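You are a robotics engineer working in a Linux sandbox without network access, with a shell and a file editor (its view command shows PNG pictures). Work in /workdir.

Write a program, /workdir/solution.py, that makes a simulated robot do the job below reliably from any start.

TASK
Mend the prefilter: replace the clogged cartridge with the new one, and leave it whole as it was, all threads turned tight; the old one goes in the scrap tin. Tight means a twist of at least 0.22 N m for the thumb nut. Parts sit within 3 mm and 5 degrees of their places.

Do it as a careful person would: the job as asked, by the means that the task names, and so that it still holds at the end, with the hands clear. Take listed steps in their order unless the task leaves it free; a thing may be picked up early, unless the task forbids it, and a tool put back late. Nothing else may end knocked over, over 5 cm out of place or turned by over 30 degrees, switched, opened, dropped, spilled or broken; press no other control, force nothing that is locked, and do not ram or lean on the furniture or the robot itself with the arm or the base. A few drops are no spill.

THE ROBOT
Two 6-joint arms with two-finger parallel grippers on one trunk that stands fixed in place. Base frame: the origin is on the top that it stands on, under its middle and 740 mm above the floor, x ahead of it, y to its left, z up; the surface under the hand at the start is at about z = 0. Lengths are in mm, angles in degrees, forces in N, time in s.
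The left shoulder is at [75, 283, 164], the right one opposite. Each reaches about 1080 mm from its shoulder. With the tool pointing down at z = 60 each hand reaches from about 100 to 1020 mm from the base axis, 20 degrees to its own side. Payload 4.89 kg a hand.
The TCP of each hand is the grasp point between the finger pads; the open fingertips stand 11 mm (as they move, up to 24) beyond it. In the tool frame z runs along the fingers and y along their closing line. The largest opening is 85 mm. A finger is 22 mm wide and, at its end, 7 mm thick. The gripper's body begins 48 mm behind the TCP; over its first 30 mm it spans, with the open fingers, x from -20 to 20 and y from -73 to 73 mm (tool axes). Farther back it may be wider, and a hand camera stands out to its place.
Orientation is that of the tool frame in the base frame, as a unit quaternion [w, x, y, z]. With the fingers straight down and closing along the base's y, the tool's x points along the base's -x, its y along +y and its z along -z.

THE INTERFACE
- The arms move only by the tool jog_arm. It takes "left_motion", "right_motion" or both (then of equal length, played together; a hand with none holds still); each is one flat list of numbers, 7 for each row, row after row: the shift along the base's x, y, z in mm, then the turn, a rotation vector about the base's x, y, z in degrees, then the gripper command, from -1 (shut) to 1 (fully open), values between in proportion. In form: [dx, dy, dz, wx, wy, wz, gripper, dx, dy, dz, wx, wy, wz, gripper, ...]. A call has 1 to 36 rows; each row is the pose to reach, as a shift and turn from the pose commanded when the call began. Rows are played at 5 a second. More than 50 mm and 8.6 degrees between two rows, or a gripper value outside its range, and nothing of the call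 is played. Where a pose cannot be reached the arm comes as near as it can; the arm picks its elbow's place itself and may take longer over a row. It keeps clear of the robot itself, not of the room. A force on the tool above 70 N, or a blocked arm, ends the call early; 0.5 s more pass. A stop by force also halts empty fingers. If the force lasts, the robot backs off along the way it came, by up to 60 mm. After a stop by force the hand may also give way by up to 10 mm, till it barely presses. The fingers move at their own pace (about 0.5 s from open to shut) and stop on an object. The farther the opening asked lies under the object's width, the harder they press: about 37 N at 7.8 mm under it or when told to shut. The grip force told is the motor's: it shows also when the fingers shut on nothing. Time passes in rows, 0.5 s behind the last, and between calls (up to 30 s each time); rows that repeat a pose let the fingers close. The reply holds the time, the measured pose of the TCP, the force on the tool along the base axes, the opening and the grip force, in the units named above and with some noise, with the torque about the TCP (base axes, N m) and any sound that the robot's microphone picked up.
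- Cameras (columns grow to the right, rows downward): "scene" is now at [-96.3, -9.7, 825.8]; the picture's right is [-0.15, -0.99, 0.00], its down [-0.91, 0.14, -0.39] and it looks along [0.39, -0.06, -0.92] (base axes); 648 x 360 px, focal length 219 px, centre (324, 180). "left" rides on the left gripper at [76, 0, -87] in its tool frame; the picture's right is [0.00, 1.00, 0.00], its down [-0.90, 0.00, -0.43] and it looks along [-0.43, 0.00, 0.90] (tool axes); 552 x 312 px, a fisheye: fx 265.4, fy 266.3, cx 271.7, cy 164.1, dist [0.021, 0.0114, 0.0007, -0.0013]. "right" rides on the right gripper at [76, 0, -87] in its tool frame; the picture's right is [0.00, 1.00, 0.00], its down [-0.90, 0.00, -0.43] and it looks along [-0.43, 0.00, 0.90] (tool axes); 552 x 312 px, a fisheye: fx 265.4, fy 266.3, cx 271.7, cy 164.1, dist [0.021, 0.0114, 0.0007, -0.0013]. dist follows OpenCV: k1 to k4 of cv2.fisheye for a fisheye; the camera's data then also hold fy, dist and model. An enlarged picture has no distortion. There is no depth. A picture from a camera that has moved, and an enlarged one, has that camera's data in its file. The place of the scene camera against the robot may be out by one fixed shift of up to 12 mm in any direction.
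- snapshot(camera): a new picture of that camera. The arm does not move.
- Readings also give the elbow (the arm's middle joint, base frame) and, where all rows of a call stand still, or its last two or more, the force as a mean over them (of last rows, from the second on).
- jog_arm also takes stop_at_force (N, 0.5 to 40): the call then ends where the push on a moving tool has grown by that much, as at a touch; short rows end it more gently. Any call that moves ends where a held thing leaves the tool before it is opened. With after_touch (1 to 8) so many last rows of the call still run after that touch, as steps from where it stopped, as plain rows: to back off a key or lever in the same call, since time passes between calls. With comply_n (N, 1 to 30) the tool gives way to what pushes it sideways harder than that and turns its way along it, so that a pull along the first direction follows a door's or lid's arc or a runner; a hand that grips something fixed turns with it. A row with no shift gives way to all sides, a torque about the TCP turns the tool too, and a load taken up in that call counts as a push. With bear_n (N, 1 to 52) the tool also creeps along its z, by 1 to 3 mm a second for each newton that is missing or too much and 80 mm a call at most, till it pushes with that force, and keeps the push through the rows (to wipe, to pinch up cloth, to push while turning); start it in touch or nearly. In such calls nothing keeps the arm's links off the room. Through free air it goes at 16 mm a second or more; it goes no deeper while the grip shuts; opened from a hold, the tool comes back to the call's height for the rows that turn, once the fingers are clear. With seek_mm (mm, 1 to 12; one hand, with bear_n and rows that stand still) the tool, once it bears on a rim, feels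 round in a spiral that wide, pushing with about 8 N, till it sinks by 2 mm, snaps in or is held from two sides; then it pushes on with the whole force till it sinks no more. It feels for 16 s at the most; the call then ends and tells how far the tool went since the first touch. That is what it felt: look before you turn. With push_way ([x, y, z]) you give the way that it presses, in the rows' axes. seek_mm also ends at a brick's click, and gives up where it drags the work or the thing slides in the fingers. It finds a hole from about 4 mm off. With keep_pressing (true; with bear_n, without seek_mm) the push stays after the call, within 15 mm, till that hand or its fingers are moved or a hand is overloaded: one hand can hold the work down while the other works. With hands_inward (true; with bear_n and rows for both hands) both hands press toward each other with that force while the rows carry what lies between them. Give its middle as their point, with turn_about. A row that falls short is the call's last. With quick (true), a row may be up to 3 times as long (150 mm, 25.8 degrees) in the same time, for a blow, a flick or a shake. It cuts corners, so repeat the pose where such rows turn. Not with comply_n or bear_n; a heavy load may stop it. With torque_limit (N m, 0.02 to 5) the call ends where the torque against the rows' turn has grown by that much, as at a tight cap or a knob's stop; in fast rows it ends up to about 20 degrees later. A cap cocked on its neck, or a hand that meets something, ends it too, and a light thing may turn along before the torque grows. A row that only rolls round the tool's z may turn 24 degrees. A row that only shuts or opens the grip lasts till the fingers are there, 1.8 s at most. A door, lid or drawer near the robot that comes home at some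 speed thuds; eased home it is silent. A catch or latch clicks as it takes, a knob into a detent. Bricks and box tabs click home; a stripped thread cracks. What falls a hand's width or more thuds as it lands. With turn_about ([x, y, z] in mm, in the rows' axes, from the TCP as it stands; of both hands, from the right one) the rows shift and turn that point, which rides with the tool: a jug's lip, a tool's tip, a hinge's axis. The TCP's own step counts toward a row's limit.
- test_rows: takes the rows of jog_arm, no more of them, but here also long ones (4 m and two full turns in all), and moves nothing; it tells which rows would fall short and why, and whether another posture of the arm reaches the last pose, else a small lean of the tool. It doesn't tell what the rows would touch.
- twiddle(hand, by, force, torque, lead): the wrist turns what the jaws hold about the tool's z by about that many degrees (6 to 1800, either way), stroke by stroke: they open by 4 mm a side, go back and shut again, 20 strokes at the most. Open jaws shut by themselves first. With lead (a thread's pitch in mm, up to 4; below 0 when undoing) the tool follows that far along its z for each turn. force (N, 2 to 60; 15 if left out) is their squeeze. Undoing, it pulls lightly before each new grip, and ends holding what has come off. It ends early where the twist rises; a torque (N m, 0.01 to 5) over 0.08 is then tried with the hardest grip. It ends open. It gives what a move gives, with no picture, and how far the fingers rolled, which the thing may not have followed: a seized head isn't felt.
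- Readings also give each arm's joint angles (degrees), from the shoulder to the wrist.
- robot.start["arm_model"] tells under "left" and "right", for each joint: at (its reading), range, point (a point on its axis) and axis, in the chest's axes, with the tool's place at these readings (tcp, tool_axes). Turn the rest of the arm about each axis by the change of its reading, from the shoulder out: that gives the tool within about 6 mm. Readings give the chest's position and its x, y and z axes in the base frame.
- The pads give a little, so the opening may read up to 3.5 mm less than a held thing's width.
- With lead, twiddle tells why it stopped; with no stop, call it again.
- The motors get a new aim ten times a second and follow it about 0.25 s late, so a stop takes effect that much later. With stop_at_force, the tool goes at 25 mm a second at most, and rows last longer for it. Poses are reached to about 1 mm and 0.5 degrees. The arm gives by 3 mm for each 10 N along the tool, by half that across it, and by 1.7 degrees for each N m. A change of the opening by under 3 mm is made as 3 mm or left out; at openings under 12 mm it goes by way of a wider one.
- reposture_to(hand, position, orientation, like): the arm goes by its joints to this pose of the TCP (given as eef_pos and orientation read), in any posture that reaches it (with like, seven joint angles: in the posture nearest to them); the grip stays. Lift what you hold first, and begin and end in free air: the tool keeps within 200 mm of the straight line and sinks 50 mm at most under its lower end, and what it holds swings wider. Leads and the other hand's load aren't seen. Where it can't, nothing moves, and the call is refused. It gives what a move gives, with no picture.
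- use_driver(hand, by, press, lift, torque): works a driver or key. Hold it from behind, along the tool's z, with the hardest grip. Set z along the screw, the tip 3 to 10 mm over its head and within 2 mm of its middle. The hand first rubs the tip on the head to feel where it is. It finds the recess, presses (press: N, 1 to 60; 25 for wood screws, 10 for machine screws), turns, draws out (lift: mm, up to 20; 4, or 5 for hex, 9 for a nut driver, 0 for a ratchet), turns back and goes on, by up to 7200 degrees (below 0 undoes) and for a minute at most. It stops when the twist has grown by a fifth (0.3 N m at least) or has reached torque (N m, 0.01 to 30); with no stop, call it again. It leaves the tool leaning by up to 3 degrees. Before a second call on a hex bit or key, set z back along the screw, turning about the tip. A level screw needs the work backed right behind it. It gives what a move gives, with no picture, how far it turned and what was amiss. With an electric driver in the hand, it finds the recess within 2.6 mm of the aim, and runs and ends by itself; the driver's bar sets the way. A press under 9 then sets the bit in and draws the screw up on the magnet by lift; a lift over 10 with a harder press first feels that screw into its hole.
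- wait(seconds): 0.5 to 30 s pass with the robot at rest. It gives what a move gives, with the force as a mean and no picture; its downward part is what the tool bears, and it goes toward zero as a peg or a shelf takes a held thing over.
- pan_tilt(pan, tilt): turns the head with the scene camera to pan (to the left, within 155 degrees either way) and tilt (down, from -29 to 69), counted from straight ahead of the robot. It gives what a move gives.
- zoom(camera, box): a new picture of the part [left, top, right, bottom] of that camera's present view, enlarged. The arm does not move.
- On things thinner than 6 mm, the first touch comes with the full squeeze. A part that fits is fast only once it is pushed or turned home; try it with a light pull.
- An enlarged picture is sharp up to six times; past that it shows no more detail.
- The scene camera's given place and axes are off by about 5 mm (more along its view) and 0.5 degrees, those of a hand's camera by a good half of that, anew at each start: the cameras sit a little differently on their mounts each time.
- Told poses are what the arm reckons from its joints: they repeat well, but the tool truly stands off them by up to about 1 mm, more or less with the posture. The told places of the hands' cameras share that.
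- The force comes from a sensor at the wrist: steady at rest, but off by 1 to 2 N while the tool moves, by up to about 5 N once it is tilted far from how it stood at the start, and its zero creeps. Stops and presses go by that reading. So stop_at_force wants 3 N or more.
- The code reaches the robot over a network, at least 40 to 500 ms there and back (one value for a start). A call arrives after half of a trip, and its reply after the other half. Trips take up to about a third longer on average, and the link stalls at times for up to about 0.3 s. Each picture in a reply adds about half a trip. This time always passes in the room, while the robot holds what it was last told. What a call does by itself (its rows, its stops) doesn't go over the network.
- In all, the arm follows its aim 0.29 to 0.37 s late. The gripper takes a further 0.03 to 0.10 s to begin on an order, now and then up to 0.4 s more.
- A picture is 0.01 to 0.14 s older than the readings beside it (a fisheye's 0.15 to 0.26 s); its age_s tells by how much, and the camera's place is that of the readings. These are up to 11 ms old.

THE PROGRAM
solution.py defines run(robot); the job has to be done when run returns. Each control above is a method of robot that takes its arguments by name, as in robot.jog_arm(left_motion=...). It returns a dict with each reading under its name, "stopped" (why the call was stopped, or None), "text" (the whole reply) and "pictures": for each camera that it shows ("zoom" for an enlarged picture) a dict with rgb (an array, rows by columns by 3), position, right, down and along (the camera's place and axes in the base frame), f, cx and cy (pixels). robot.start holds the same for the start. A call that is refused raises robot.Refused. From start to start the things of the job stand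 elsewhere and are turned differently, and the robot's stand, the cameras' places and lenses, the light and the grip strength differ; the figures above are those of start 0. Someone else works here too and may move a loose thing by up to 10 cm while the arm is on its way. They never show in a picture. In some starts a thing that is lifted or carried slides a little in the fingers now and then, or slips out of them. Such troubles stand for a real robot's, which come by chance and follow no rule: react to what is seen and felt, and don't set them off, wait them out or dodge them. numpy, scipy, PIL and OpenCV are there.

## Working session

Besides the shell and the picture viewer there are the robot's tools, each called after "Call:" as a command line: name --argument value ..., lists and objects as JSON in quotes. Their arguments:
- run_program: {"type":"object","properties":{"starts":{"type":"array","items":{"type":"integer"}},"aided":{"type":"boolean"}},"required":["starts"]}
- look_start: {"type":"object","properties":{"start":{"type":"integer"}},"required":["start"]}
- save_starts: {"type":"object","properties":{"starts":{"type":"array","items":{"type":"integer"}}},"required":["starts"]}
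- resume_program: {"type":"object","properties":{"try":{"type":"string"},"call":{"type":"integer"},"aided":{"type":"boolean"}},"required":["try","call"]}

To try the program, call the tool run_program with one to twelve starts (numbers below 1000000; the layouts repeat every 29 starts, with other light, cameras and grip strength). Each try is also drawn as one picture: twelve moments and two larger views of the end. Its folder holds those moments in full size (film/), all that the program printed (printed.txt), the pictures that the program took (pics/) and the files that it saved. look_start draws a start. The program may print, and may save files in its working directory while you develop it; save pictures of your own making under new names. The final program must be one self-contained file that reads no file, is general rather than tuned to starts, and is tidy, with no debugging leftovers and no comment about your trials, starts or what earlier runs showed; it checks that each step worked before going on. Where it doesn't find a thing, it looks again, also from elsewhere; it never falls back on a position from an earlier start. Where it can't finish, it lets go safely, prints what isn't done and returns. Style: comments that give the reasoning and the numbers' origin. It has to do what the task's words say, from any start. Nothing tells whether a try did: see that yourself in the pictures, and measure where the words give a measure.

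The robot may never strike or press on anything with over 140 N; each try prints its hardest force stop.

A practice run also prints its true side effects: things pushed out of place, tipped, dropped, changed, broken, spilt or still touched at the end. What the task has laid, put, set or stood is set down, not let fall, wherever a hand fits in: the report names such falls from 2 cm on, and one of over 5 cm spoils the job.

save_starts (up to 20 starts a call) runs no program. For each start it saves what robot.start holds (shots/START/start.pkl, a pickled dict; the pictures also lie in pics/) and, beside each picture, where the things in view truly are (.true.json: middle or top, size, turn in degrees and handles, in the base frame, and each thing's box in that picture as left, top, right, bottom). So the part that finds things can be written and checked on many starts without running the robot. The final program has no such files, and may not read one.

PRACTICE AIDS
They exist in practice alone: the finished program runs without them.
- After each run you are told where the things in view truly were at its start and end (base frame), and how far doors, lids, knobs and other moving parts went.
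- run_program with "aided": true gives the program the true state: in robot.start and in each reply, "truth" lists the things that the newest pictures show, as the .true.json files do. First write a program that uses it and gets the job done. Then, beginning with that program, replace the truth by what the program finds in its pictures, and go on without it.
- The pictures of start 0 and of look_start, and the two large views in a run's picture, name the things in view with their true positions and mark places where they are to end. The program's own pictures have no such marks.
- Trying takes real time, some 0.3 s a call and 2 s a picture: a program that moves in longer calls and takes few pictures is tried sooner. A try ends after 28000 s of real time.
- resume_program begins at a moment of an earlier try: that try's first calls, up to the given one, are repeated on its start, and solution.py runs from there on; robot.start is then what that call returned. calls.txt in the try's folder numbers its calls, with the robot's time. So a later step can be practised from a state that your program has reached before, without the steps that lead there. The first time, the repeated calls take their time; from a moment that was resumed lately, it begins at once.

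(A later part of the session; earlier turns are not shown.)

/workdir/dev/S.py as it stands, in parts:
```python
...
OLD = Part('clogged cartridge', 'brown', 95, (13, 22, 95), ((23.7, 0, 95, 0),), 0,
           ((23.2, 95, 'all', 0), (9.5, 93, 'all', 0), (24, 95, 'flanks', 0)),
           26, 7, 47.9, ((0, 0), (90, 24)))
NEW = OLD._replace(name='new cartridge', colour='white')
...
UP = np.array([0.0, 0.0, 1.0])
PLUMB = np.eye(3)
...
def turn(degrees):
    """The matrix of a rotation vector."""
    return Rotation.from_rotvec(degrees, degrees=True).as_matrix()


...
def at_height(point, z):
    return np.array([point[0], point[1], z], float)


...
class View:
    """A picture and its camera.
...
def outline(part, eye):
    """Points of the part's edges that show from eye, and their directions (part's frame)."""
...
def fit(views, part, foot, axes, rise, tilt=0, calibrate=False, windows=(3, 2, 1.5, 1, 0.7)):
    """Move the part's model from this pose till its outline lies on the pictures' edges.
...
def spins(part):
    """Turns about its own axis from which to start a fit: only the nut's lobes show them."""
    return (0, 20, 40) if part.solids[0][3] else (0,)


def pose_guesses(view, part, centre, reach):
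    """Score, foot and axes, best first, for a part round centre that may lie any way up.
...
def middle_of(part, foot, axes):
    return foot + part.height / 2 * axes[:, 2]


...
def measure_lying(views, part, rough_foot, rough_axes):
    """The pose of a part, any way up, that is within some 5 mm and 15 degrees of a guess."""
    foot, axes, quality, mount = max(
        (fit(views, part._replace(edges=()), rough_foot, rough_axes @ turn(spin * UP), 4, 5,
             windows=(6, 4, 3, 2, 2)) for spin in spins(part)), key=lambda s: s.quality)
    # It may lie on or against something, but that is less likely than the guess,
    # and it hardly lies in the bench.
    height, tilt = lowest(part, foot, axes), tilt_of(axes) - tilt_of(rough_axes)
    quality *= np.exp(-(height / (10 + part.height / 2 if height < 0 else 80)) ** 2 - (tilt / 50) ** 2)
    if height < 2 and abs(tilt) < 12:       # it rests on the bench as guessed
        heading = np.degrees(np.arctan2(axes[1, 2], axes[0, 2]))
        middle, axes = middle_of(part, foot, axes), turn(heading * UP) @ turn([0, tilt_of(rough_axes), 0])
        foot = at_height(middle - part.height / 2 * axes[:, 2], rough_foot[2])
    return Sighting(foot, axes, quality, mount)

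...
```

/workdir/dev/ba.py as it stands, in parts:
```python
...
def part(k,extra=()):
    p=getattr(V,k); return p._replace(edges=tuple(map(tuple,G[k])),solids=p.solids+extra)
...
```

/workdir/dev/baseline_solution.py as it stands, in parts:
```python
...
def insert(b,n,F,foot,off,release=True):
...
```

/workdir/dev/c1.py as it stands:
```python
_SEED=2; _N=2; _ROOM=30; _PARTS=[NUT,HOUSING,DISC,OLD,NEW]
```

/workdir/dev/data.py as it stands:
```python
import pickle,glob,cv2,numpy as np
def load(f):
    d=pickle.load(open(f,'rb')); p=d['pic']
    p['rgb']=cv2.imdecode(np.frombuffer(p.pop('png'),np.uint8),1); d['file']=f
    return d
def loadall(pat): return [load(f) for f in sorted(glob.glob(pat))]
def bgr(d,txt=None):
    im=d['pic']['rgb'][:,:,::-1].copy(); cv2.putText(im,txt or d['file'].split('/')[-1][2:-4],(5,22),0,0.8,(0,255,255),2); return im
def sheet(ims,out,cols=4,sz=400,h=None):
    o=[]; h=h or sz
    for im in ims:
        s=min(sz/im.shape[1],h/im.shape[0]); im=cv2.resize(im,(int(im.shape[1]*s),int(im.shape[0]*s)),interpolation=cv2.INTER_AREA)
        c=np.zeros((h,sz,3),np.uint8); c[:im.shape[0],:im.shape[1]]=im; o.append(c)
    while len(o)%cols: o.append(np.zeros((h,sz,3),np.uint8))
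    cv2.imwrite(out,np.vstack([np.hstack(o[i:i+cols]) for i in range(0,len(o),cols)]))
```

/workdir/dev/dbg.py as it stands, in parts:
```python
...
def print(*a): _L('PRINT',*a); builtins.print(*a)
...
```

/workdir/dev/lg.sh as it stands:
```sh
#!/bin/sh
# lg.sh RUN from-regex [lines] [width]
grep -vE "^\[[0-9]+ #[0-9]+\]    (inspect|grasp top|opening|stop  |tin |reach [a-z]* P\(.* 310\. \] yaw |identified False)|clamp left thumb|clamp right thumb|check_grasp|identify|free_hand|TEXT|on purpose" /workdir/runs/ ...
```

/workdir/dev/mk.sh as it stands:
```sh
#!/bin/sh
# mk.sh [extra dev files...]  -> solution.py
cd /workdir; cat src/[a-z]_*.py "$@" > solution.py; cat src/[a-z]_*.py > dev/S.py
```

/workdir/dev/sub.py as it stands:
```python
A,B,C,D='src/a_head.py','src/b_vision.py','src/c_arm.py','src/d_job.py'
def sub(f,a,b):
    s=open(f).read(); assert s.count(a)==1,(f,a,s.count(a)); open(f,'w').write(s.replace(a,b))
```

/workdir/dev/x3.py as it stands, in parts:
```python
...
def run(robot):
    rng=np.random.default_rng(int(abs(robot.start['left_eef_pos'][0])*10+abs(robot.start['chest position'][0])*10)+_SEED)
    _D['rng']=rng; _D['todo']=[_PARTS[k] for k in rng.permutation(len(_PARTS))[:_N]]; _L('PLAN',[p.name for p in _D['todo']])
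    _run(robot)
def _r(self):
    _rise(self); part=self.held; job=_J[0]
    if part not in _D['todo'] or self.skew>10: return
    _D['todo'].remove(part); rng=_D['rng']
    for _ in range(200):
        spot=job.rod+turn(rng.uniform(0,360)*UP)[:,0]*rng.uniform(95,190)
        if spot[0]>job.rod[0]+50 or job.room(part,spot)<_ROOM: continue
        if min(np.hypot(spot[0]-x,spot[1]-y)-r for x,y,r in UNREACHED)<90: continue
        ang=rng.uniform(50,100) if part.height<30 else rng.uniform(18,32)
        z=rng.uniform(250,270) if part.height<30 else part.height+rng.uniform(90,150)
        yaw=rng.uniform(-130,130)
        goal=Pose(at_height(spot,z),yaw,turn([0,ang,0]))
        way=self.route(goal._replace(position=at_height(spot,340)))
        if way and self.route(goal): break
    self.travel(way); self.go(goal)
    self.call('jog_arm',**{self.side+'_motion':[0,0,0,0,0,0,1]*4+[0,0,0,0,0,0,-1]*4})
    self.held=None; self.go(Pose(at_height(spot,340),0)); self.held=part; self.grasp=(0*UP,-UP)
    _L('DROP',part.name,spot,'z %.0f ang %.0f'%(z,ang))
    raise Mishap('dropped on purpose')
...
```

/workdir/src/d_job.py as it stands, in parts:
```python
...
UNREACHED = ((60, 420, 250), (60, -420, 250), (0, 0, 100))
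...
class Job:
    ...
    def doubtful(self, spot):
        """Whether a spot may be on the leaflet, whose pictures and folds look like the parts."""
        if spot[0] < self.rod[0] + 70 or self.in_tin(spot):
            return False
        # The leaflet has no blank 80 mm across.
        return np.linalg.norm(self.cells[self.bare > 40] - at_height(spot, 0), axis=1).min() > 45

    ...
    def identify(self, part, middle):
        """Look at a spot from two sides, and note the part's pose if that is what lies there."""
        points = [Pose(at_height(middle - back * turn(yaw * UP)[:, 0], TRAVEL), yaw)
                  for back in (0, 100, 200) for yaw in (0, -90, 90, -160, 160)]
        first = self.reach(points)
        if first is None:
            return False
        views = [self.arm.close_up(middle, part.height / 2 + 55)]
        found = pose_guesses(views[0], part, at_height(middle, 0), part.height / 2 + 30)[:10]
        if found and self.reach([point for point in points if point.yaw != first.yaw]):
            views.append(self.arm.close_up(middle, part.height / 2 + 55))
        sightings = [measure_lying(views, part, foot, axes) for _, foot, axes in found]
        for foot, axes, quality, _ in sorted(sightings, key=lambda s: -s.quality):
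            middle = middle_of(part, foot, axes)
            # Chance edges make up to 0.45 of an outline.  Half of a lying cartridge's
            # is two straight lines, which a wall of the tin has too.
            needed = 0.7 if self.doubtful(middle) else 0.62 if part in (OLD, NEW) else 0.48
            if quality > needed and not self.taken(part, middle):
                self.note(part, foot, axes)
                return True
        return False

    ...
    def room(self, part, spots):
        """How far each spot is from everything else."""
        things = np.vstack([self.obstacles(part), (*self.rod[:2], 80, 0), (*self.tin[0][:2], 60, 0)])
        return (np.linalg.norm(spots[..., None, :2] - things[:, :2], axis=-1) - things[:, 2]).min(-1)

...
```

```bash
cd /workdir && cat dev/vd.py | head -30; awk '$2>428 && $2<458 && $4=="zoom"' runs/029_start4/calls.txt; python - <<'E'
import json,glob
for f in sorted(glob.glob('/workdir/runs/029_start4/pics/*zoom.json'))[:400]:
    d=json.load(open(f))
    p=d['position']
    if 330<p[0]<500 and -160<p[1]<10 and 380<p[2]<420: print(f[-14:],[round(x) for x in p],end=' ')
E
```

```text
import sys; sys.path.insert(0,'/workdir/dev')
from data import *
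from scipy.spatial.transform import Rotation
import S as V
np.set_printoptions(precision=2,suppress=True,linewidth=200)
NAMES={'thumb nut':V.NUT,'filter housing':V.HOUSING,'sealing disc':V.DISC,'clogged cartridge':V.OLD,'new cartridge':V.NEW}
def mkview(d,err=np.array([76.,0,-87,0,0,0])):
    if 'scene' in d['tag']: return V.View(d['pic'])
    w,x,y,z=d['quat']; return V.View(d['pic'],(np.array(d['pos']),Rotation.from_quat([x,y,z,w]).as_matrix(),d['w']),err)
def foot(d,n):
    t=d['truth'][n]; return np.array([*t['centre'][:2],t['foot_top_z'][0]])
def draw(view,part,s,txt='',window=1):
    im=cv2.resize(view.picture['rgb'][:,:,::-1],None,fx=2,fy=2,interpolation=cv2.INTER_CUBIC)
    ex=s.mount-view.mount; m=V.match(view,part,s.foot,s.axes,ex,window)
    if m:
        uv=view.project(s.foot+m[0]@s.axes.T,ex)
        e=((uv-m[1])*m[2]).sum(1)
        for p,w,ee in zip(uv,m[3],e): cv2.circle(im,tuple(int(round((c*2+.5)*8)) for c in p),20,(0,255,0) if w>.4 and abs(ee)<.45 else (0,255,255) if w>.4 else (255,0,255),-1,cv2.LINE_AA,3)
    cv2.putText(im,txt,(5,35),0,1.1,(0,255,255),2); return im
241 431.0 s zoom
244 436.1 s zoom
247 440.6 s zoom
250 445.6 s zoom
253 450.2 s zoom
256 455.2 s zoom
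1027_zoom.json [349, -83, 398] 1030_zoom.json [425, -7, 398] 1033_zoom.json [373, -146, 398] 1036_zoom.json [449, -69, 398] 1039_zoom.json [406, -119, 398] 1042_zoom.json [482, -43, 398] 1051_zoom.json [365, -7, 398] 1088_zoom.json [349, -84, 398] 1091_zoom.json [425, -6, 398] 1094_zoom.json [374, -138, 398] 1097_zoom.json [451, -62, 398] 1100_zoom.json [406, -118, 398] 1103_zoom.json [482, -43, 398] 1112_zoom.json [364, -8, 398] /280_zoom.json [347, -84, 398] /283_zoom.json [423, -7, 398] /286_zoom.json [369, -138, 398] /289_zoom.json [446, -62, 398] /293_zoom.json [406, -118, 398] /296_zoom.json [481, -43, 398] /305_zoom.json [364, -7, 398] /575_zoom.json [439, -23, 398] /784_zoom.json [348, -83, 397] /787_zoom.json [424, -6, 398] /790_zoom.json [365, -139, 398] /793_zoom.json [442, -63, 398] /796_zoom.json [406, -118, 398] /799_zoom.json [482, -43, 397] /808_zoom.json [364, -8, 398] /843_zoom.json [347, -83, 398] /846_zoom.json [425, -7, 397] /849_zoom.json [368, -132, 398] /852_zoom.json [444, -56, 398] /855_zoom.json [407, -118, 398] /858_zoom.json [482, -42, 398] /867_zoom.json [364, -7, 398] /903_zoom.json [348, -82, 397] /906_zoom.json [426, -5, 398] /909_zoom.json [373, -138, 398] /912_zoom.json [450, -62, 398] /915_zoom.json [405, -119, 397] /918_zoom.json [482, -43, 398] /927_zoom.json [364, -8, 398] /966_zoom.json [346, -83, 397] /969_zoom.json [424, -7, 398] /972_zoom.json [370, -137, 397] /975_zoom.json [446, -63, 399] /978_zoom.json [405, -120, 398] /981_zoom.json [483, -43, 397] /990_zoom.json [363, -7, 398] 
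```

```bash
cd /workdir && python - <<'E'
import cv2,numpy as np
ims=[cv2.imread(f'runs/029_start4/pics/{n}_zoom.png') for n in (293,296)]
cv2.imwrite('/tmp/a.png',np.hstack([cv2.resize(i,(450,450)) for i in ims])); print(ims[0].shape)
E
```

```text
(552, 552, 3)
```

View /tmp/a.png

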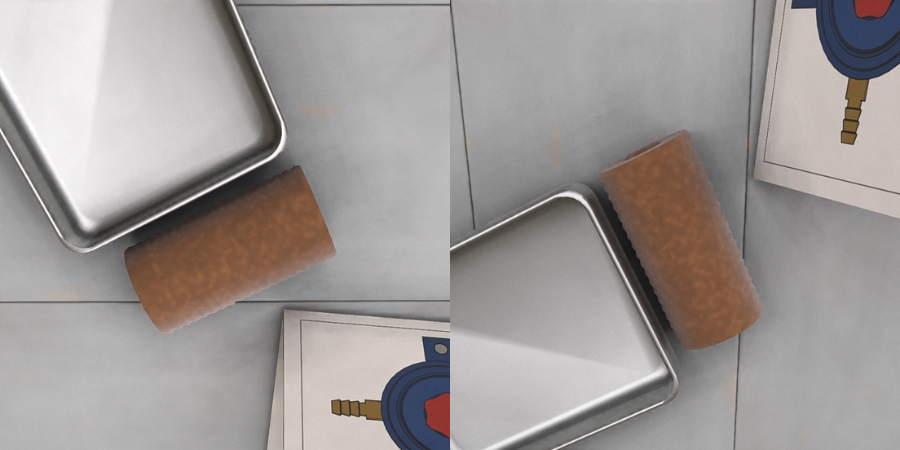

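```bash
cd /workdir && python - <<'E'
from dev.sub import *
sub(B,'''    foot, axes, quality, mount = max(
        (fit(views, part._replace(edges=()), rough_foot, rough_axes @ turn(spin * UP), 4, 5,
             windows=(6, 4, 3, 2, 2)) for spin in spins(part)), key=lambda s: s.quality)
''','''    solid = part._replace(edges=())
    fits = [fit(views, solid, rough_foot, rough_axes @ turn(spin * UP), 4, 5, windows=(6, 4, 3, 2, 2))
            for spin in spins(part)]
    first = max(fits, key=lambda s: s.quality)
    if first.quality > 0.35:        # one side may have caught on a stronger edge close by
        fits += [fit(views, solid, at_height(first.foot + nudge, rough_foot[2]), first.axes, 3, 3,
                     windows=(3, 2, 2)) for nudge in 6 * np.r_[PLUMB[:2], -PLUMB[:2]]]
    foot, axes, quality, mount = max(fits, key=lambda s: s.quality)
''')
E
dev/mk.sh; cat > /tmp/t22.py <<'E'
import sys,json,time; sys.path.insert(0,'/workdir')
from dev.S import *
np.set_printoptions(precision=1,suppress=True)
def ld(n):
    d=json.load(open(f'/workdir/runs/029_start4/pics/{n}_zoom.json')); d['rgb']=cv2.imread(f'/workdir/runs/029_start4/pics/{n}_zoom.png')[:,:,::-1]; return View(d)
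for a,b,c in ((280,283,(423,-84.5,0)),(286,289,(444,-140,0)),(293,296,(481,-120,0))):
    vs=[ld(a),ld(b)]; t=time.time()
    g=pose_guesses(vs[0],OLD,np.array(c,float),OLD.height/2+30)[:10]
    ss=[measure_lying(vs,OLD,f,ax) for _,f,ax in g]
    print([(middle_of(OLD,f,ax),round(s,2)) for s,f,ax in g][:3],[(middle_of(OLD,s.foot,s.axes),round(s.quality,2)) for s in ss][:4],round(time.time()-t,1))
E
python /tmp/t22.py | sed 's/np.float..//g; s/array//g'
```

```text
Traceback (most recent call last):
  File "/tmp/t22.py", line 9, in <module>
    ss=[measure_lying(vs,OLD,f,ax) for _,f,ax in g]
        ~~~~~~~~~~~~~^^^^^^^^^^^^^
  File "/workdir/dev/S.py", line 477, in measure_lying
    fits = [fit(views, solid, rough_foot, rough_axes @ turn(spin * UP), 4, 5, windows=(6, 4, 3, 2, 2))
            ~~~^^^^^^^^^^^^^^^^^^^^^^^^^^^^^^^^^^^^^^^^^^^^^^^^^^^^^^^^^^^^^^^^^^^^^^^^^^^^^^^^^^^^^^^
  File "/workdir/dev/S.py", line 399, in fit
    return Sighting(*pose(), float(quality), views[0].mount + state[6:])
                                             ~~~~~~~~~~~~~~~^~~~~~~~~~~
TypeError: unsupported operand type(s) for +: 'NoneType' and 'float'
```

```bash
cd /workdir && sed -i 's/return View(d)/return View(d,None,np.zeros(6))/' /tmp/t22.py; python /tmp/t22.py | sed 's/np.float..//g; s/array//g'
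```

```text
[(([ 478.2, -120.2,   24. ]), (0.66)), (([ 478.2, -120.2,   24. ]), (0.65))] [(([ 485.3, -119.2,   24. ]), (0.81)), (([ 485.2, -119. ,   24. ]), (0.82))] 0.7
[(([ 479.8, -122.2,   24. ]), (0.66)), (([ 479.8, -122.2,   24. ]), (0.66))] [(([ 483.4, -121.4,   24. ]), (0.51)), (([ 477.8, -122.7,   29.8]), (0.52))] 0.9
[(([ 481.2, -119.8,   24. ]), (0.69)), (([ 481.2, -119.8,   24. ]), (0.69)), (([ 479.8, -133.2,   47.5]), (0.37))] [(([ 482.8, -120.9,   24. ]), (0.52)), (([ 482.9, -121. ,   24. ]), (0.53)), (([ 482.1, -133.5,   47.5]), (0.32)), (([ 483.9, -116.8,   24. ]), (0.33))] 1.1
```

```bash
cd /workdir && python - <<'E'
from dev.sub import *
sub(D,'''            # Chance edges make up to 0.45 of an outline.  Half of a lying cartridge's
            # is two straight lines, which a wall of the tin has too.
            needed = 0.7 if self.doubtful(middle) else 0.62 if part in (OLD, NEW) else 0.48
''','''            # Chance edges make up to 0.45 of an outline.  Half of the new cartridge's
            # is two straight lines round something pale, which the tin has too.
            needed = 0.7 if self.doubtful(middle) else 0.62 if part is NEW else 0.48
''')
sub('dev/x3.py',"""        if spot[0]>job.rod[0]+50 or job.room(part,spot)<_ROOM: continue
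        if min(np.hypot(spot[0]-x,spot[1]-y)-r for x,y,r in UNREACHED)<90: continue
""","""        if part in _TIN: spot=job.tin[0]+turn(rng.uniform(0,360)*UP)[:,0]*rng.uniform(0,45)
        elif spot[0]>job.rod[0]+50 or job.room(part,spot)<_ROOM: continue
        elif min(np.hypot(spot[0]-x,spot[1]-y)-r for x,y,r in UNREACHED)<90: continue
""")
sub('dev/x3.py',"""        yaw=rng.uniform(-130,130)""","""        yaw=rng.uniform(-130,130)
        if part in _TIN: ang*=rng.uniform(0.3,1)""")
sub('dev/x3.py',"""_D['todo']=[_PARTS[k] for k in rng.permutation(len(_PARTS))[:_N]];""","""_D['todo']=_TIN+[_PARTS[k] for k in rng.permutation(len(_PARTS))[:_N]];""")
E
echo '_SEED=3; _N=1; _ROOM=30; _TIN=[OLD]; _PARTS=[NUT,HOUSING,DISC,NEW]' > dev/c1.py && dev/mk.sh dev/dbg.py dev/x3.py dev/c1.py; python -c "import dev.S"
```

```text
(no output)
```

Call:
run_program --starts '[9,10,11,12,13,14,17,18]' --aided true

```text
start 9: the program ran to its end; ended at 551 s after 358 calls; force stops 0; side effects: none; picture: runs/030_start9/film.png
truly, at the start (base frame, mm): new cartridge middle [168.0, -100.0, 48.0], turned 63.0 degrees; sealing disc middle [340.0, 20.0, 130.0], turned -90.0 degrees; filter housing middle [340.0, 20.0, 94.0], turned -90.0 degrees; thumb nut middle [340.0, 20.0, 173.0], turned -90.0 degrees; clogged cartridge middle [340.0, 20.0, 74.0], turned -90.0 degrees; scrap top [330.0, -291.0, 4.0], turned -115.0 degrees; leaflet middle [595.0, -87.0, 133.0], turned -104.0 degrees; scrap tin middle [330.0, -291.0, 18.0], turned -115.0 degrees
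truly, at the end (base frame, mm): new cartridge middle [168.0, -100.0, 48.0], turned 63.0 degrees; sealing disc middle [340.0, 20.0, 130.0], turned -90.0 degrees; filter housing middle [339.0, 24.0, 121.0], turned -91.0 degrees; thumb nut middle [348.0, 187.0, 11.0], turned -112.0 degrees; clogged cartridge middle [340.0, 19.0, 74.0], turned -89.0 degrees; scrap top [330.0, -291.0, 4.0], turned -115.0 degrees; leaflet middle [595.0, -87.0, 133.0], turned -104.0 degrees; scrap tin middle [330.0, -291.0, 18.0], turned -115.0 degrees
Mishap: the housing slipped out of the fingers.
Mishap: something is in the way at [340.  21. 210.].
Mishap: something is in the way at [340.  20. 210.].
Mishap: something is in the way at [339.  20. 210.].
Mishap: something is in the way at [340.  20. 210.].
Mishap: something is in the way at [340.  20. 201.].
Mishap: something is in the way at [340.  20. 201.].
Not done: take off the sealing disc; take out the clogged cartridge; fit the new cartridge; fit the sealing disc; fit the housing; screw the thumb nut tight; leave the clogged cartridge in the scrap tin.

start 10: the program ran to its end; ended at 882 s after 482 calls; force stops 0; side effects: none; picture: runs/030_start10/film.png
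truly, at the start (base frame, mm): new cartridge middle [146.0, 19.0, 48.0], turned 20.0 degrees; sealing disc middle [340.0, 120.0, 130.0], turned -90.0 degrees; filter housing middle [340.0, 120.0, 94.0], turned -90.0 degrees; thumb nut middle [340.0, 120.0, 173.0], turned -90.0 degrees; clogged cartridge middle [340.0, 120.0, 74.0], turned -90.0 degrees; scrap top [307.0, -213.0, 4.0], turned -112.0 degrees; leaflet middle [544.0, 21.0, 133.0], turned -96.0 degrees; scrap tin middle [307.0, -213.0, 18.0], turned -112.0 degrees
truly, at the end (base frame, mm): 
Mishap: dropped on purpose.
Mishap: dropped on purpose.
The prefilter is mended.

start 11: the program ran to its end; ended at 849 s after 492 calls; force stops 0; side effects: none; picture: runs/030_start11/film.png
truly, at the start (base frame, mm): new cartridge middle [174.0, -100.0, 48.0], turned 50.0 degrees; sealing disc middle [240.0, 70.0, 130.0], turned -90.0 degrees; filter housing middle [240.0, 70.0, 94.0], turned -90.0 degrees; thumb nut middle [240.0, 70.0, 173.0], turned -90.0 degrees; clogged cartridge middle [240.0, 70.0, 74.0], turned -90.0 degrees; scrap top [298.0, -221.0, 4.0], turned -88.0 degrees; leaflet middle [533.0, 148.0, 133.0], turned -89.0 degrees; scrap tin middle [298.0, -221.0, 18.0], turned -88.0 degrees
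truly, at the end (base frame, mm): new cartridge middle [240.0, 69.0, 74.0], turned 52.0 degrees; sealing disc middle [240.0, 70.0, 130.0], turned 3.0 degrees; filter housing middle [239.0, 70.0, 94.0], turned -91.0 degrees; thumb nut middle [240.0, 70.0, 173.0], turned -53.0 degrees; clogged cartridge middle [296.0, -240.0, 52.0], turned -120.0 degrees; scrap top [298.0, -221.0, 4.0], turned -88.0 degrees; leaflet middle [533.0, 148.0, 133.0], turned -89.0 degrees
Mishap: dropped on purpose.
Mishap: dropped on purpose.
The prefilter is mended.

start 12: the program ran to its end; ended at 1178 s after 729 calls; force stops 0; side effects: rf clogged was dropped, not set down; picture: runs/030_start12/film.png
truly, at the start (base frame, mm): new cartridge middle [369.0, -86.0, 48.0], turned 123.0 degrees; sealing disc middle [340.0, 20.0, 130.0], turned -90.0 degrees; filter housing middle [340.0, 20.0, 94.0], turned -90.0 degrees; thumb nut middle [340.0, 20.0, 173.0], turned -90.0 degrees; clogged cartridge middle [340.0, 20.0, 74.0], turned -90.0 degrees; scrap top [201.0, -130.0, 4.0], turned 50.0 degrees; leaflet middle [567.0, 77.0, 133.0], turned -78.0 degrees
truly, at the end (base frame, mm): new cartridge middle [340.0, 20.0, 74.0], turned -39.0 degrees; filter housing middle [340.0, 20.0, 94.0], turned -91.0 degrees; thumb nut middle [340.0, 20.0, 173.0], turned 53.0 degrees; clogged cartridge middle [258.0, -154.0, 27.0], turned 124.0 degrees; scrap top [225.0, -135.0, 4.0], turned 34.0 degrees
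Mishap: dropped on purpose.
Mishap: dropped on purpose.
Mishap: the right arm fell short of [461. -57. 548.].
Mishap: the left arm was stopped: stopped in row 3 (left hand): the held thing left the tool; the commanded pose is now the measured one.
Mishap: the fingers met something beside the clogged cartridge.
Mishap: the clogged cartridge cannot be held out to the other hand.
Mishap: the clogged cartridge cannot be held out to the other hand.
Mishap: the clogged cartridge cannot be held out to the other hand.
Not done: leave the clogged cartridge in the scrap tin.

start 13: the program ran to its end; ended at 1140 s after 689 calls; force stops 0; side effects: rf clogged was dropped, not set down; picture: runs/030_start13/film.png
truly, at the start (base frame, mm): new cartridge middle [221.0, -22.0, 48.0], turned -177.0 degrees; sealing disc middle [340.0, 120.0, 130.0], turned -90.0 degrees; filter housing middle [340.0, 120.0, 94.0], turned -90.0 degrees; thumb nut middle [340.0, 120.0, 173.0], turned -90.0 degrees; clogged cartridge middle [340.0, 120.0, 74.0], turned -90.0 degrees; scrap top [355.0, -175.0, 4.0], turned -99.0 degrees; leaflet middle [578.0, 245.0, 133.0], turned -105.0 degrees
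truly, at the end (base frame, mm): new cartridge middle [340.0, 119.0, 74.0], turned -178.0 degrees; sealing disc middle [340.0, 119.0, 130.0], turned -90.0 degrees; filter housing middle [339.0, 120.0, 94.0], turned -89.0 degrees; thumb nut middle [340.0, 120.0, 173.0], turned 179.0 degrees; clogged cartridge middle [347.0, -195.0, 52.0], turned 165.0 degrees; scrap top [355.0, -178.0, 4.0], turned -98.0 degrees; leaflet middle [578.0, 245.0, 133.0], turned -105.0 degrees; scrap tin middle [355.0, -178.0, 18.0], turned -98.0 degrees
Mishap: dropped on purpose.
Mishap: dropped on purpose.
Mishap: the jaws shut to 2.0 mm, which is not the clogged cartridge.
Mishap: the jaws shut to 0.0 mm, which is not the clogged cartridge.
Mishap: the other hand cannot get at the clogged cartridge.
The prefilter is mended.

start 14: the program ran to its end; ended at 858 s after 1308 calls; force stops 0; side effects: rf clogged was dropped, not set down; picture: runs/030_start14/film.png
truly, at the start (base frame, mm): new cartridge middle [402.0, -134.0, 48.0], turned -44.0 degrees; sealing disc middle [340.0, 20.0, 130.0], turned -90.0 degrees; filter housing middle [340.0, 20.0, 94.0], turned -90.0 degrees; thumb nut middle [340.0, 20.0, 173.0], turned -90.0 degrees; clogged cartridge middle [340.0, 20.0, 74.0], turned -90.0 degrees; scrap top [224.0, -313.0, 4.0], turned -61.0 degrees; leaflet middle [591.0, -23.0, 133.0], turned -96.0 degrees
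truly, at the end (base frame, mm): new cartridge middle [61.0, 45.0, 24.0], turned 38.0 degrees; sealing disc middle [183.0, 87.0, 9.0], turned -89.0 degrees; filter housing middle [346.0, 187.0, 68.0], turned -90.0 degrees; thumb nut middle [263.0, -128.0, 11.0], turned -111.0 degrees; clogged cartridge middle [191.0, -510.0, 24.0], turned -36.0 degrees; scrap top [224.0, -314.0, 4.0], turned -61.0 degrees; leaflet middle [591.0, -23.0, 133.0], turned -96.0 degrees
Mishap: dropped on purpose.
Mishap: dropped on purpose.
Mishap: the new cartridge is out of reach.
Mishap: the new cartridge is out of reach.
Mishap: the new cartridge is out of reach.
Mishap: the new cartridge is out of reach.
Mishap: the new cartridge is out of reach.
Not done: fit the new cartridge; fit the sealing disc; fit the housing; screw the thumb nut tight; leave the clogged cartridge in the scrap tin.

start 17: the program ran to its end; ended at 922 s after 793 calls; force stops 0; side effects: none; picture: runs/030_start17/film.png
truly, at the start (base frame, mm): new cartridge middle [149.0, -56.0, 48.0], turned -118.0 degrees; sealing disc middle [290.0, 70.0, 130.0], turned -90.0 degrees; filter housing middle [290.0, 70.0, 94.0], turned -90.0 degrees; thumb nut middle [290.0, 70.0, 173.0], turned -90.0 degrees; clogged cartridge middle [290.0, 70.0, 74.0], turned -90.0 degrees; scrap top [235.0, -251.0, 4.0], turned -88.0 degrees; leaflet middle [511.0, -28.0, 133.0], turned -88.0 degrees
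truly, at the end (base frame, mm): 
Mishap: dropped on purpose.
Mishap: dropped on purpose.
The prefilter is mended.

start 18: the program ran to its end; ended at 1242 s after 1516 calls; force stops 0; side effects: rf clogged was dropped, not set down; picture: runs/030_start18/film.png
truly, at the start (base frame, mm): new cartridge middle [299.0, 3.0, 48.0], turned 95.0 degrees; filter housing middle [340.0, 120.0, 94.0], turned -90.0 degrees; thumb nut middle [340.0, 120.0, 173.0], turned -90.0 degrees; clogged cartridge middle [340.0, 120.0, 74.0], turned -90.0 degrees; scrap top [352.0, -220.0, 4.0], turned -71.0 degrees; leaflet middle [617.0, 110.0, 133.0], turned -102.0 degrees
truly, at the end (base frame, mm): new cartridge middle [340.0, 120.0, 74.0], turned 99.0 degrees; sealing disc middle [23.0, -283.0, 9.0], turned 115.0 degrees; filter housing middle [178.0, 81.0, 68.0], turned -58.0 degrees; thumb nut middle [410.0, 270.0, 11.0], turned -121.0 degrees; clogged cartridge middle [334.0, -265.0, 44.0], turned 34.0 degrees; scrap top [352.0, -222.0, 4.0], turned -71.0 degrees; scrap tin middle [352.0, -222.0, 18.0], turned -71.0 degrees
Mishap: the housing slipped out of the fingers.
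Mishap: dropped on purpose.
Mishap: dropped on purpose.
Mishap: the sealing disc is nowhere to be seen.
Mishap: the left arm has no way to [480. 400. 430.].
Mishap: the left arm has no way to [480. 400. 430.].
Mishap: the left arm has no way to [480. 400. 430.].
Mishap: the left arm has no way to [480. 400. 430.].
Mishap: the left arm has no way to [480. 400. 430.].
Mishap: the left arm has no way to [480. 400. 430.].
Mishap: the left arm has no way to [480. 400. 430.].
Mishap: the left arm has no way to [480. 400. 430.].
Mishap: the left arm has no way to [480. 400. 430.].
Mishap: the left arm has no way to [480. 400. 430.].
Mishap: the left arm has no way to [480. 400. 430.].
Not done: fit the sealing disc; fit the housing; screw the thumb nut tight; leave the clogged cartridge in the scrap tin; take the hands clear.
```

```bash
cd /workdir && sed -n '/take_off left housing/,$p' runs/030_start9/log.txt | grep -v "identify\|310\. \]\|free_hand" | head -30 | sed 's/  */ /g' | cut -c1-230
```

```text
[232 #147] take_off left housing
[237 #149] reach left P([339.5 19.8 172. ] yaw 0 lean 0) 0 of 19
[241 #153] inspect housing exp [339.5 19.8 26. ] -> [339.5 19.9 26.4] dtilt 0.0 q 0.89 ([340.0, 20.0, 94.0], 26.0, -90.0, 0)
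[241 #153] grip left housing
[250 #160] clamp left housing 36.1
[252 #161] opening 36.0 [0.2, 0.4, 0.0]
[254 #162] stop stopped in row 8 (left hand): the held thing left the tool; the commanded pose is now the measured one {} [339.9 19.7 282.7] yaw 0.3 [-0.2, 0.0, -0.2] ([339.0, 24.0, 121.0], 48.0, -92.0, 8)
[254 #162] PRINT Mishap: the housing slipped out of the fingers.
[256 #164] search left housing
[258 #166] inspect housing exp [339.5 19.8 26. ] -> [335.5 33.3 54.8] dtilt 0.0 q 0.51 ([339.0, 24.0, 121.0], 48.0, -92.0, 8)
[281 #173] identified False | [340.8 29.5 68. ] t0 q0.33 | [344.6 67.9 33. ] t90 q0.18 ([339.0, 24.0, 121.0], 48.0, -92.0, 8)
[290 #177] identified False | [346.1 -3.2 33. ] t90 q0.35 | [360.6 20.1 33. ] t90 q0.32 | [338.8 37.6 33. ] t90 q0.30 ([339.0, 24.0, 121.0], 48.0, -92.0, 8)
[299 #181] identified False | [340. 51.3 68. ] t0 q0.43 | [313.6 14.3 41.6] t97 q0.33 | [339.8 -16.9 38.7] t92 q0.32 ([339.0, 24.0, 121.0], 48.0, -92.0, 8)
[310 #185] identified False | [ 532.7 -227.8 40.5] t92 q0.34 | [ 512.9 -115.2 33. ] t90 q0.28 | [ 513.3 -164.1 33. ] t90 q0.26 ([339.0, 24.0, 121.0], 48.0, -92.0, 8)
[320 #189] identified False | [341.8 19. 68. ] t0 q0.40 | [311.7 -2.1 45.3] t97 q0.30 | [319.7 -8.5 33. ] t90 q0.28 ([339.0, 24.0, 121.0], 48.0, -92.0, 8)
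[342 #195] identified False | [360.1 30.9 33. ] t90 q0.45 | [361.1 11.2 40.5] t89 q0.44 | [348.3 25. 68. ] t0 q0.43 ([339.0, 24.0, 121.0], 48.0, -92.0, 8)
[347 #196] reach left P([666. 60. 310.] yaw 0 lean 0) 0 of 15
[352 #198] reach left P([666. 60. 310.] yaw -90 lean 0) 0 of 12
[352 #199] identified False | [572.3 92.7 33. ] t90 q0.26 | [679.8 19.2 33. ] t90 q0.25 | [680.9 -11.1 33. ] t90 q0.25 ([339.0, 24.0, 121.0], 48.0, -92.0, 8)
[361 #203] identified False | [829.9 91.5 33. ] t90 q0.30 | [829.8 83.5 33. ] t90 q0.23 | [744. -21.1 33. ] t90 q0.19 ([339.0, 24.0, 121.0], 48.0, -92.0, 8)
[369 #207] identified False | [834.1 16.8 33. ] t90 q0.25 | [840.8 -9.1 33. ] t90 q0.23 | [858.8 -22.5 41.4] t95 q0.17 ([339.0, 24.0, 121.0], 48.0, -92.0, 8)
[389 #213] identified False | [336.5 34.4 71.5] t2 q0.31 | [344. 76.1 33. ] t90 q0.26 ([339.0, 24.0, 121.0], 48.0, -92.0, 8)
[397 #217] identified False | [344.6 20.5 68. ] t0 q0.44 | [361.5 23.8 33. ] t90 q0.39 | [343.2 39.9 33. ] t90 q0.39 ([339.0, 24.0, 121.0], 48.0, -92.0, 8)
[402 #218] reach left P([427. 17. 310.] yaw 0 lean 0) 0 of 15
[406 #220] reach left P([427. 17. 310.] yaw -90 lean 0) 0 of 12
[406 #221] identified False | [322.3 37.3 33. ] t90 q0.36 | [342.3 32.6 68. ] t0 q0.36 | [347. 136.9 45.2] t94 q0.25 ([339.0, 24.0, 121.0], 48.0, -92.0, 8)
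[416 #225] identified False | [877.8 375.9 33. ] t90 q0.27 | [834.9 263.5 52.5] t91 q0.27 | [834.9 277.8 52.6] t91 q0.24 ([339.0, 24.0, 121.0], 48.0, -92.0, 8)
[425 #229] identified False | [911. 391.9 33. ] t90 q0.38 | [831.9 338.8 33. ] t90 q0.33 | [831.8 328. 33. ] t90 q0.27 ([339.0, 24.0, 121.0], 48.0, -92.0, 8)
[447 #235] identified False | [321.4 -1.3 33. ] t90 q0.43 | [356.1 17.5 73.1] t2 q0.34 | [386.1 -30.8 33. ] t90 q0.28 ([339.0, 24.0, 121.0], 48.0, -92.0, 8)
[468 #242] identified False | [344.3 22.7 74. ] t4 q0.33 | [357. 6.8 33. ] t90 q0.33 | [365.1 7.9 33. ] t90 q0.24 ([339.0, 24.0, 121.0], 48.0, -92.0, 8)
```

```bash
cd /workdir && dev/lg.sh 030_start12 clear_up 44 150; echo; dev/lg.sh 030_start13 "DROP clog" 6 150;  dev/lg.sh 030_start13 clear_up 50 150 | grep -v "search\|discard"; echo; grep -m1 -B4 "no way" runs/030_start18/log.txt | cut -c1-130
```

```text
[802 #440] clear_up right
[804 #442] discard right
[807 #445] search left clogged cartridge
[819 #451] identified True | [ 245.5 -131.8 33.2] t90 q0.48 | [ 245.5 -131.8 33.2] t90 q0.47 | [ 221. -144.6 47.5] t0 q0.46 ([246.0, -129.0, 43.0], -5
[819 #451] grip_askew left clogged cartridge
[824 #452] reach left P([ 248.6 -136.9 34.5] yaw 31 lean 0) 0 of 66
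[837 #456] clamp left clogged cartridge 47.4
[845 #458] hand_over left
[854 #461] reach left P([520. 50. 430.] yaw 60 lean 45) 0 of 8
[854 #461] take_from left left right
[864 #466] PRINT Mishap: the right arm fell short of [461. -57. 548.].
[873 #470] stop stopped in row 3 (left hand): the held thing left the tool; the commanded pose is now the measured one {} [ 249.5 -136.8 238.1] yaw 30
[873 #470] PRINT Mishap: the left arm was stopped: stopped in row 3 (left hand): the held thing left the tool; the commanded pose is now the measured 
[886 #475] stop stopped in row 14 (left hand): the held thing left the tool; the commanded pose is now the measured one {'stop_at_force': 4} [ 248.9 -
[892 #478] search left clogged cartridge
[907 #485] identified True | [ 245. -135.7 24. ] t90 q0.87 | [ 245. -135.7 24. ] t90 q0.87 | [ 214.2 -156.3 24. ] t90 q0.50 ([244.0, -135.0, 27.0], -7
[907 #485] clear_up left
[907 #486] discard left
[912 #489] search left clogged cartridge
[924 #495] identified True | [ 245.4 -135.6 24. ] t90 q0.88 | [ 245.4 -135.6 24. ] t90 q0.86 | [ 212.2 -157.4 24. ] t90 q0.38 ([244.0, -135.0, 27.0], 
[924 #495] grip_askew left clogged cartridge
[930 #496] reach left P([ 237.1 -159.2 25.3] yaw 34 lean 0) 0 of 66
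[944 #502] PRINT Mishap: the fingers met something beside the clogged cartridge.
[946 #503] clear_up left
[946 #504] discard left
[951 #507] search left clogged cartridge
[963 #513] identified True | [ 248.5 -140.8 26.8] t89 q0.62 | [ 248.5 -140.9 26.3] t90 q0.61 | [ 214.7 -163.2 24. ] t90 q0.40 ([247.0, -139.0, 28.0], 
[963 #513] grip_askew left clogged cartridge
[969 #514] reach left P([ 268.4 -134.7 27.1] yaw 34 lean 0) 0 of 66
[981 #518] clamp left clogged cartridge 47.4
[989 #520] hand_over left
[993 #521] reach left None None of 8
[993 #521] PRINT Mishap: the clogged cartridge cannot be held out to the other hand.
[1012 #528] search left clogged cartridge
[1028 #535] identified True | [ 252.3 -145.6 28.1] t90 q0.81 | [ 252.3 -145.6 28.1] t90 q0.80 | [ 257.2 -140.3 47.5] t0 q0.33 ([251.0, -145.0, 27.0], 
[1028 #535] clear_up left
[1028 #536] discard left
[1033 #539] search left clogged cartridge
[1045 #545] identified True | [ 252.4 -146. 27. ] t90 q0.74 | [ 252.4 -146. 27. ] t90 q0.73 | [ 219.6 -173.2 24. ] t90 q0.44 ([251.0, -145.0, 27.0], -
[1045 #545] grip_askew left clogged cartridge
[1049 #546] reach left P([ 243.2 -159.3 28.3] yaw -146 lean 0) 1 of 66
[1062 #550] clamp left clogged cartridge 47.4
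[1070 #552] hand_over left
[1074 #553] reach left None None of 8

[356 #213] DROP clogged cartridge [ 356.2 -170.8 0. ] z 238 ang 22
[358 #214] search left clogged cartridge
[368 #218] reach left P([ 339. -200. 310.] yaw 0 lean 0) 0 of 15
[372 #220] reach left P([ 339. -200. 310.] yaw -90 lean 0) 0 of 12
[380 #225] identified True | [ 329.5 -200.6 41.5] t110 q0.71 | [ 332.4 -199.4 32. ] t83 q0.46 | [ 339.1 -217.7 24. ] t90 q0.40 ([330.0, -200.0, 43.0],
[380 #225] put_on left new cartridge
[736 #410] clear_up right
[752 #421] identified True | [ 331.2 -204.5 24. ] t90 q0.52 | [ 332. -200.6 32.8] t88 q0.49 | [ 340.5 -210. 24. ] t90 q0.40 ([330.0, -200.0, 43.0], 1.
[752 #421] grip_askew left clogged cartridge
[760 #423] reach left P([ 344.8 -191.6 33.1] yaw 68 lean 15) 3 of 44
[773 #427] clamp left clogged cartridge 47.4
[777 #429] hand_over left
[788 #432] reach left P([520. 50. 430.] yaw -120 lean 39) 0 of 8
[788 #432] take_from left left right
[797 #437] clamp right clogged cartridge 47.9
[807 #442] PRINT Mishap: the jaws shut to 2.0 mm, which is not the clogged cartridge.
[853 #460] identified True | [ 339.7 -198.6 41.8] t110 q0.70 | [ 337.9 -225.7 24. ] t90 q0.42 | [ 343.5 -196.2 30.2] t86 q0.34 ([340.0, -198.0, 42.0],
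[853 #460] clear_up left
[866 #467] reach left P([ 303. -215. 310.] yaw 0 lean 0) 0 of 15
[869 #469] reach left P([ 303. -215. 310.] yaw -90 lean 0) 0 of 12
[869 #470] identified True | [ 339.9 -204.1 34.5] t89 q0.54 | [ 340. -200. 39.4] t102 q0.51 | [ 351.6 -137.3 24. ] t90 q0.44 ([340.0, -198.0, 42.0], -
[869 #470] grip_askew left clogged cartridge
[873 #471] reach left P([ 347.4 -183.6 43.1] yaw -105 lean 15) 3 of 42
[885 #475] clamp left clogged cartridge 47.4
[888 #477] hand_over left
[896 #480] reach left P([520. 50. 430.] yaw -90 lean 50) 3 of 8
[896 #480] take_from left left right
[905 #485] clamp right clogged cartridge 47.9
[915 #490] PRINT Mishap: the jaws shut to 0.0 mm, which is not the clogged cartridge.
[949 #504] identified True | [ 335. -177.3 26.2] t90 q0.82 | [ 335. -177.3 26.2] t90 q0.82 | [ 339.3 -218.4 24. ] t90 q0.49 ([335.0, -177.0, 28.0], 1.
[949 #504] clear_up left
[965 #514] identified True | [ 335.4 -177.2 27.7] t91 q0.70 | [ 335.2 -177.2 27.9] t89 q0.69 | [ 340.1 -225.4 24. ] t90 q0.52 ([335.0, -177.0, 28.0], 
[965 #514] grip_askew left clogged cartridge
[972 #515] reach left P([ 347.6 -163.8 38.4] yaw 78 lean 15) 1 of 44
[985 #519] clamp left clogged cartridge 47.4
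[988 #521] hand_over left
[1000 #524] reach left P([520. 50. 430.] yaw -150 lean 44) 4 of 8
[1000 #524] take_from left left right
[1002 #525] PRINT Mishap: the other hand cannot get at the clogged cartridge.
[1036 #536] reach left P([ 303. -194. 310.] yaw 0 lean 0) 0 of 15
[1040 #538] reach left P([ 303. -194. 310.] yaw -90 lean 0) 0 of 12
[1040 #539] identified True | [ 343.9 -181.7 24. ] t90 q0.67 | [ 343.8 -181.8 24. ] t90 q0.67 | [ 338.6 -224.4 31.2] t85 q0.46 ([344.0, -182.0, 28.0],
[1040 #539] clear_up left
[1057 #549] identified True | [ 343.6 -182.7 26.9] t89 q0.79 | [ 343.6 -182.7 26.9] t91 q0.78 | [ 339.6 -227.1 24. ] t90 q0.48 ([344.0, -182.0, 28.0],
[1057 #549] grip_askew left clogged cartridge

[1230 #542]    reach left P([-23.6 283.6 310. ] yaw 90 lean 0) 7 of 15
[1235 #544]    reach left P([-123.6  383.6  310. ] yaw 0 lean 0) 4 of 12
[1235 #545]    identified False | [ 10.2 362.3  13.5] t136 q0.26 | [  9.9 376.   16.4] t138 q0.25 | [ 12.8 375.9  10.3] t166 q0.23
[1235 #545] identify left sealing disc [ 73.9 449.6  13.5]
[1235 #545] PRINT Mishap: the left arm has no way to [480. 400. 430.].
```

```bash
cd /workdir && for r in 029_start2 029_start4 029_start5 029_start7 030_start17 030_start11; do echo $r $(grep "inspect new" runs/$r/log.txt | tail -1 | sed 's/.*q /q /') $(grep "inspect clog" runs/$r/log.txt | tail -1 | sed 's/.*q /q /'); done; grep -B4 -A1 "fell short of .461" runs/030_start12/log.txt | cut -c1-330; tail -12 runs/030_start13/log.txt | sed 's/  */ /g' | cut -c1-170
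```

```text
029_start2 q 0.90 ([340.0, 70.0, 74.0], 26.0, -13.0, 180) q 0.89 ([250.0, -231.0, 52.0], 4.0, -91.0, 0)
029_start4 q 0.89 ([339.0, 70.0, 74.0], 26.0, 55.0, 180) [1827 #788] inspect clogged cartridge exp [440.5 -87.7 0. ] -> NONE ([485.0, -120.0, 24.0], -7.0, 25.0, 90)
029_start5 q 0.89 ([341.0, 120.0, 74.0], 26.0, 148.0, 0) q 0.92 ([360.0, -161.0, 52.0], 4.0, -23.0, 0)
029_start7 q 0.89 ([290.0, 120.0, 74.0], 26.0, 135.0, 0) q 0.96 ([284.0, -254.0, 52.0], 4.0, 52.0, 180)
030_start17 q 0.89 ([149.0, -56.0, 48.0], 0.0, -118.0, 0) q 0.94 ([236.0, -249.0, 52.0], 4.0, -50.0, 180)
030_start11 q 0.89 ([240.0, 69.0, 74.0], 26.0, 52.0, 0) q 0.92 ([296.0, -240.0, 52.0], 4.0, -120.0, 180)
[843 #457]    opening 49.2 [0.1, 0.2, -0.3]
[845 #458] hand_over left
[854 #461]    reach left P([520.  50. 430.] yaw 60 lean 45) 0 of 8
[854 #461] take_from left left right
[864 #466] PRINT Mishap: the right arm fell short of [461. -57. 548.].
[864 #466] free_hand left
[1106 #568] opening 46.5 [-0.6, 1.1, 2.6]
[1116 #572] scrap right
[1120 #573] reach right P([ 347.9 -195.2 106. ] yaw 0 lean 0) 5 of 75
[1120 #574] tin [ 352.5 -177.5 0. ] 80 0.74
[1120 #574] set_down right [ 347.9 -195.2 4. ] 0
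[1120 #574] check_grasp right
[1120 #575] inspect clogged cartridge exp [ 348.1 -195.8 208.2] -> [ 349.1 -195.5 208.8] dtilt 0.2 q 0.94 ([348.0, -196.0, 257.0], 209.0, 165.0, 179)
[1120 #575] grasp top [-1. -0. 6.4] [ 0. -0.2]
[1132 #579] stop {'stop_at_force': 4} [ 346.7 -195.3 105.2] yaw 0.2 [0.8, 0.7, 0.5] ([347.0, -195.0, 52.0], 4.0, 165.0, 180)
[1135 #582] inspect clogged cartridge exp [ 347.9 -195.2 4. ] -> [ 347.7 -195.3 3.7] dtilt 0.0 q 0.94 ([347.0, -195.0, 52.0], 4.0, 165.0, 180)
[1135 #582] free_hand right
[1140 #584] PRINT The prefilter is mended.
```

```bash
cd /workdir && for r in 030_start10 030_start11 030_start17; do echo == $r; dev/lg.sh $r "DROP clog" 200 150 | grep -E "DROP clog|identified|scrap|hand_over|set_down" | sed 's/|.*(/(/' | head -9; done; echo; sed -n '/hand_over left/,$p' runs/030_start13/log.txt | grep -E "stop|TEXT|inspect|opening" | sed 's/  */ /g; s/clogged cartridge//' | cut -c1-190 | head -24
```

```text
== 030_start10
[413 #214] DROP clogged cartridge [ 315.3 -190.3 0. ] z 217 ang 14
[429 #222] identified True ([365.0, -88.0, 48.0], 0.0, 
[496 #254] identified True ([168.0, -30.0, 9.0], 0.0, -19.
[519 #261] hand_over left
[853 #426] scrap left
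[859 #429] set_down left [ 307.5 -212. 4. ] 0
== 030_start11
[400 #221] DROP clogged cartridge [ 277.1 -210.8 0. ] z 233 ang 18
[417 #229] identified True ([189.0, -38.0, 24.0], -7.0, -136.0, 90)
[764 #409] identified True ([189.0, -38.0, 24.0], -7.0, -136.0, 90)
[784 #416] hand_over left
[819 #432] scrap right
[827 #436] set_down right [ 296.1 -240.5 4. ] 0
== 030_start17
[366 #214] DROP clogged cartridge [ 228.6 -250.1 0. ] z 218 ang 19
[395 #223] identified True ([221.0, -266.0, 167.0], 115.0, -29.0, 19)
[458 #250] identified True ([149.0, -56.0, 48.0], 0.0, -118.0,
[814 #431] identified True ([221.0, -266.0, 167.0], 115.0, -29.0, 19)
[856 #442] set_down left [ 327. -107. 0.] 0
[895 #465] scrap left
[901 #468] set_down left [ 237. -249.5 4. ] 0

[553 #320] inspect thumb nut exp [518.2 46.3 430.1] -> [518.4 46.1 430.1] dtilt 2.6 q 0.83 spin 31.9 ([513.0, 37.0, 430.0], 406.0, -31.0, 90)
[561 #325] opening 37.5 [-2.2, 2.1, 3.5]
[573 #331] inspect thumb nut exp [340. 120.2 282.3] -> [341.7 119.6 281.1] dtilt 3.2 q 0.92 spin 1.9 ([340.0, 120.0, 292.0], 280.0, 33.0, 2)
[580 #335] inspect thumb nut exp [337.2 121.3 181.8] -> [337.6 121.2 181.8] dtilt 1.1 q 0.97 spin 11.0 ([338.0, 120.0, 193.0], 180.0, -139.0, 5)
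[585 #339] stop {'stop_at_force': 5} [341.5 120.5 198. ] yaw 188.8 [-1.2, -1.2, 0.2] ([340.0, 120.0, 180.0], 169.0, -139.0, 0)
[595 #341] stop {'stop_at_force': 7} [340.5 120.5 196.4] yaw -91.1 [0.1, 0.1, -0.2] ([340.0, 120.0, 178.0], 167.0, -59.0, 0)
[598 #344] inspect thumb nut exp [340.7 119.9 167.2] -> [340.5 120.2 167.1] dtilt 0.0 q 0.97 spin 30.2 ([340.0, 120.0, 178.0], 167.0, -59.0, 0)
[607 #350] opening 37.5 [0.2, 0.1, 0.8]
[617 #356] opening 37.5 [0.0, 0.0, 0.7]
[633 #363] opening 37.5 [-0.1, 0.3, 0.4]
[649 #370] opening 37.5 [-0.3, 0.0, 2.5]
[666 #377] opening 37.2 [0.3, 0.3, 0.0]
[682 #384] opening 37.5 [-0.2, 1.9, 1.2]
[698 #391] opening 37.5 [-0.6, -3.2, 1.1]
[714 #398] opening 37.5 [-0.1, 0.6, 0.1]
[718 #399] stop stopped in row 21 (right hand): the torque grew by the amount asked; the commanded pose is now the measured one {'torque_limit': 0.14} [340.4 120.2 190.3] yaw -26.2 [-0.3, 0.
[727 #405] opening 37.5 [0.3, 0.5, 0.3]
[731 #406] stop stopped in row 10 (right hand): the torque grew by the amount asked; the commanded pose is now the measured one {'torque_limit': 0.5} [340.4 120.9 190.2] yaw 85.5 [0.6, 1.1, 
[736 #410] inspect thumb nut exp [341. 121.1 162.4] -> [340.5 120.4 161.4] dtilt 0.0 q 0.99 spin 28.7 ([340.0, 120.0, 173.0], 162.0, 179.0, 0)
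[775 #428] opening 47.5 [-0.7, 1.5, 0.9]
[794 #436] inspect  exp [535.9 77.9 373.3] -> NONE ([527.0, 62.0, 427.0], 381.0, 153.0, 120)
[824 #446] stop {'stop_at_force': 4} [ 347. -190.3 41.2] yaw 67.5 [-0.7, 0.4, 1.0] ([342.0, -206.0, 50.0], -3.0, -32.0, 58)
[886 #476] opening 47.2 [-0.5, 0.9, 0.9]
[903 #484] inspect  exp [514.2 66.7 408.8] -> NONE ([522.0, 37.0, 438.0], 380.0, -21.0, 41)
```

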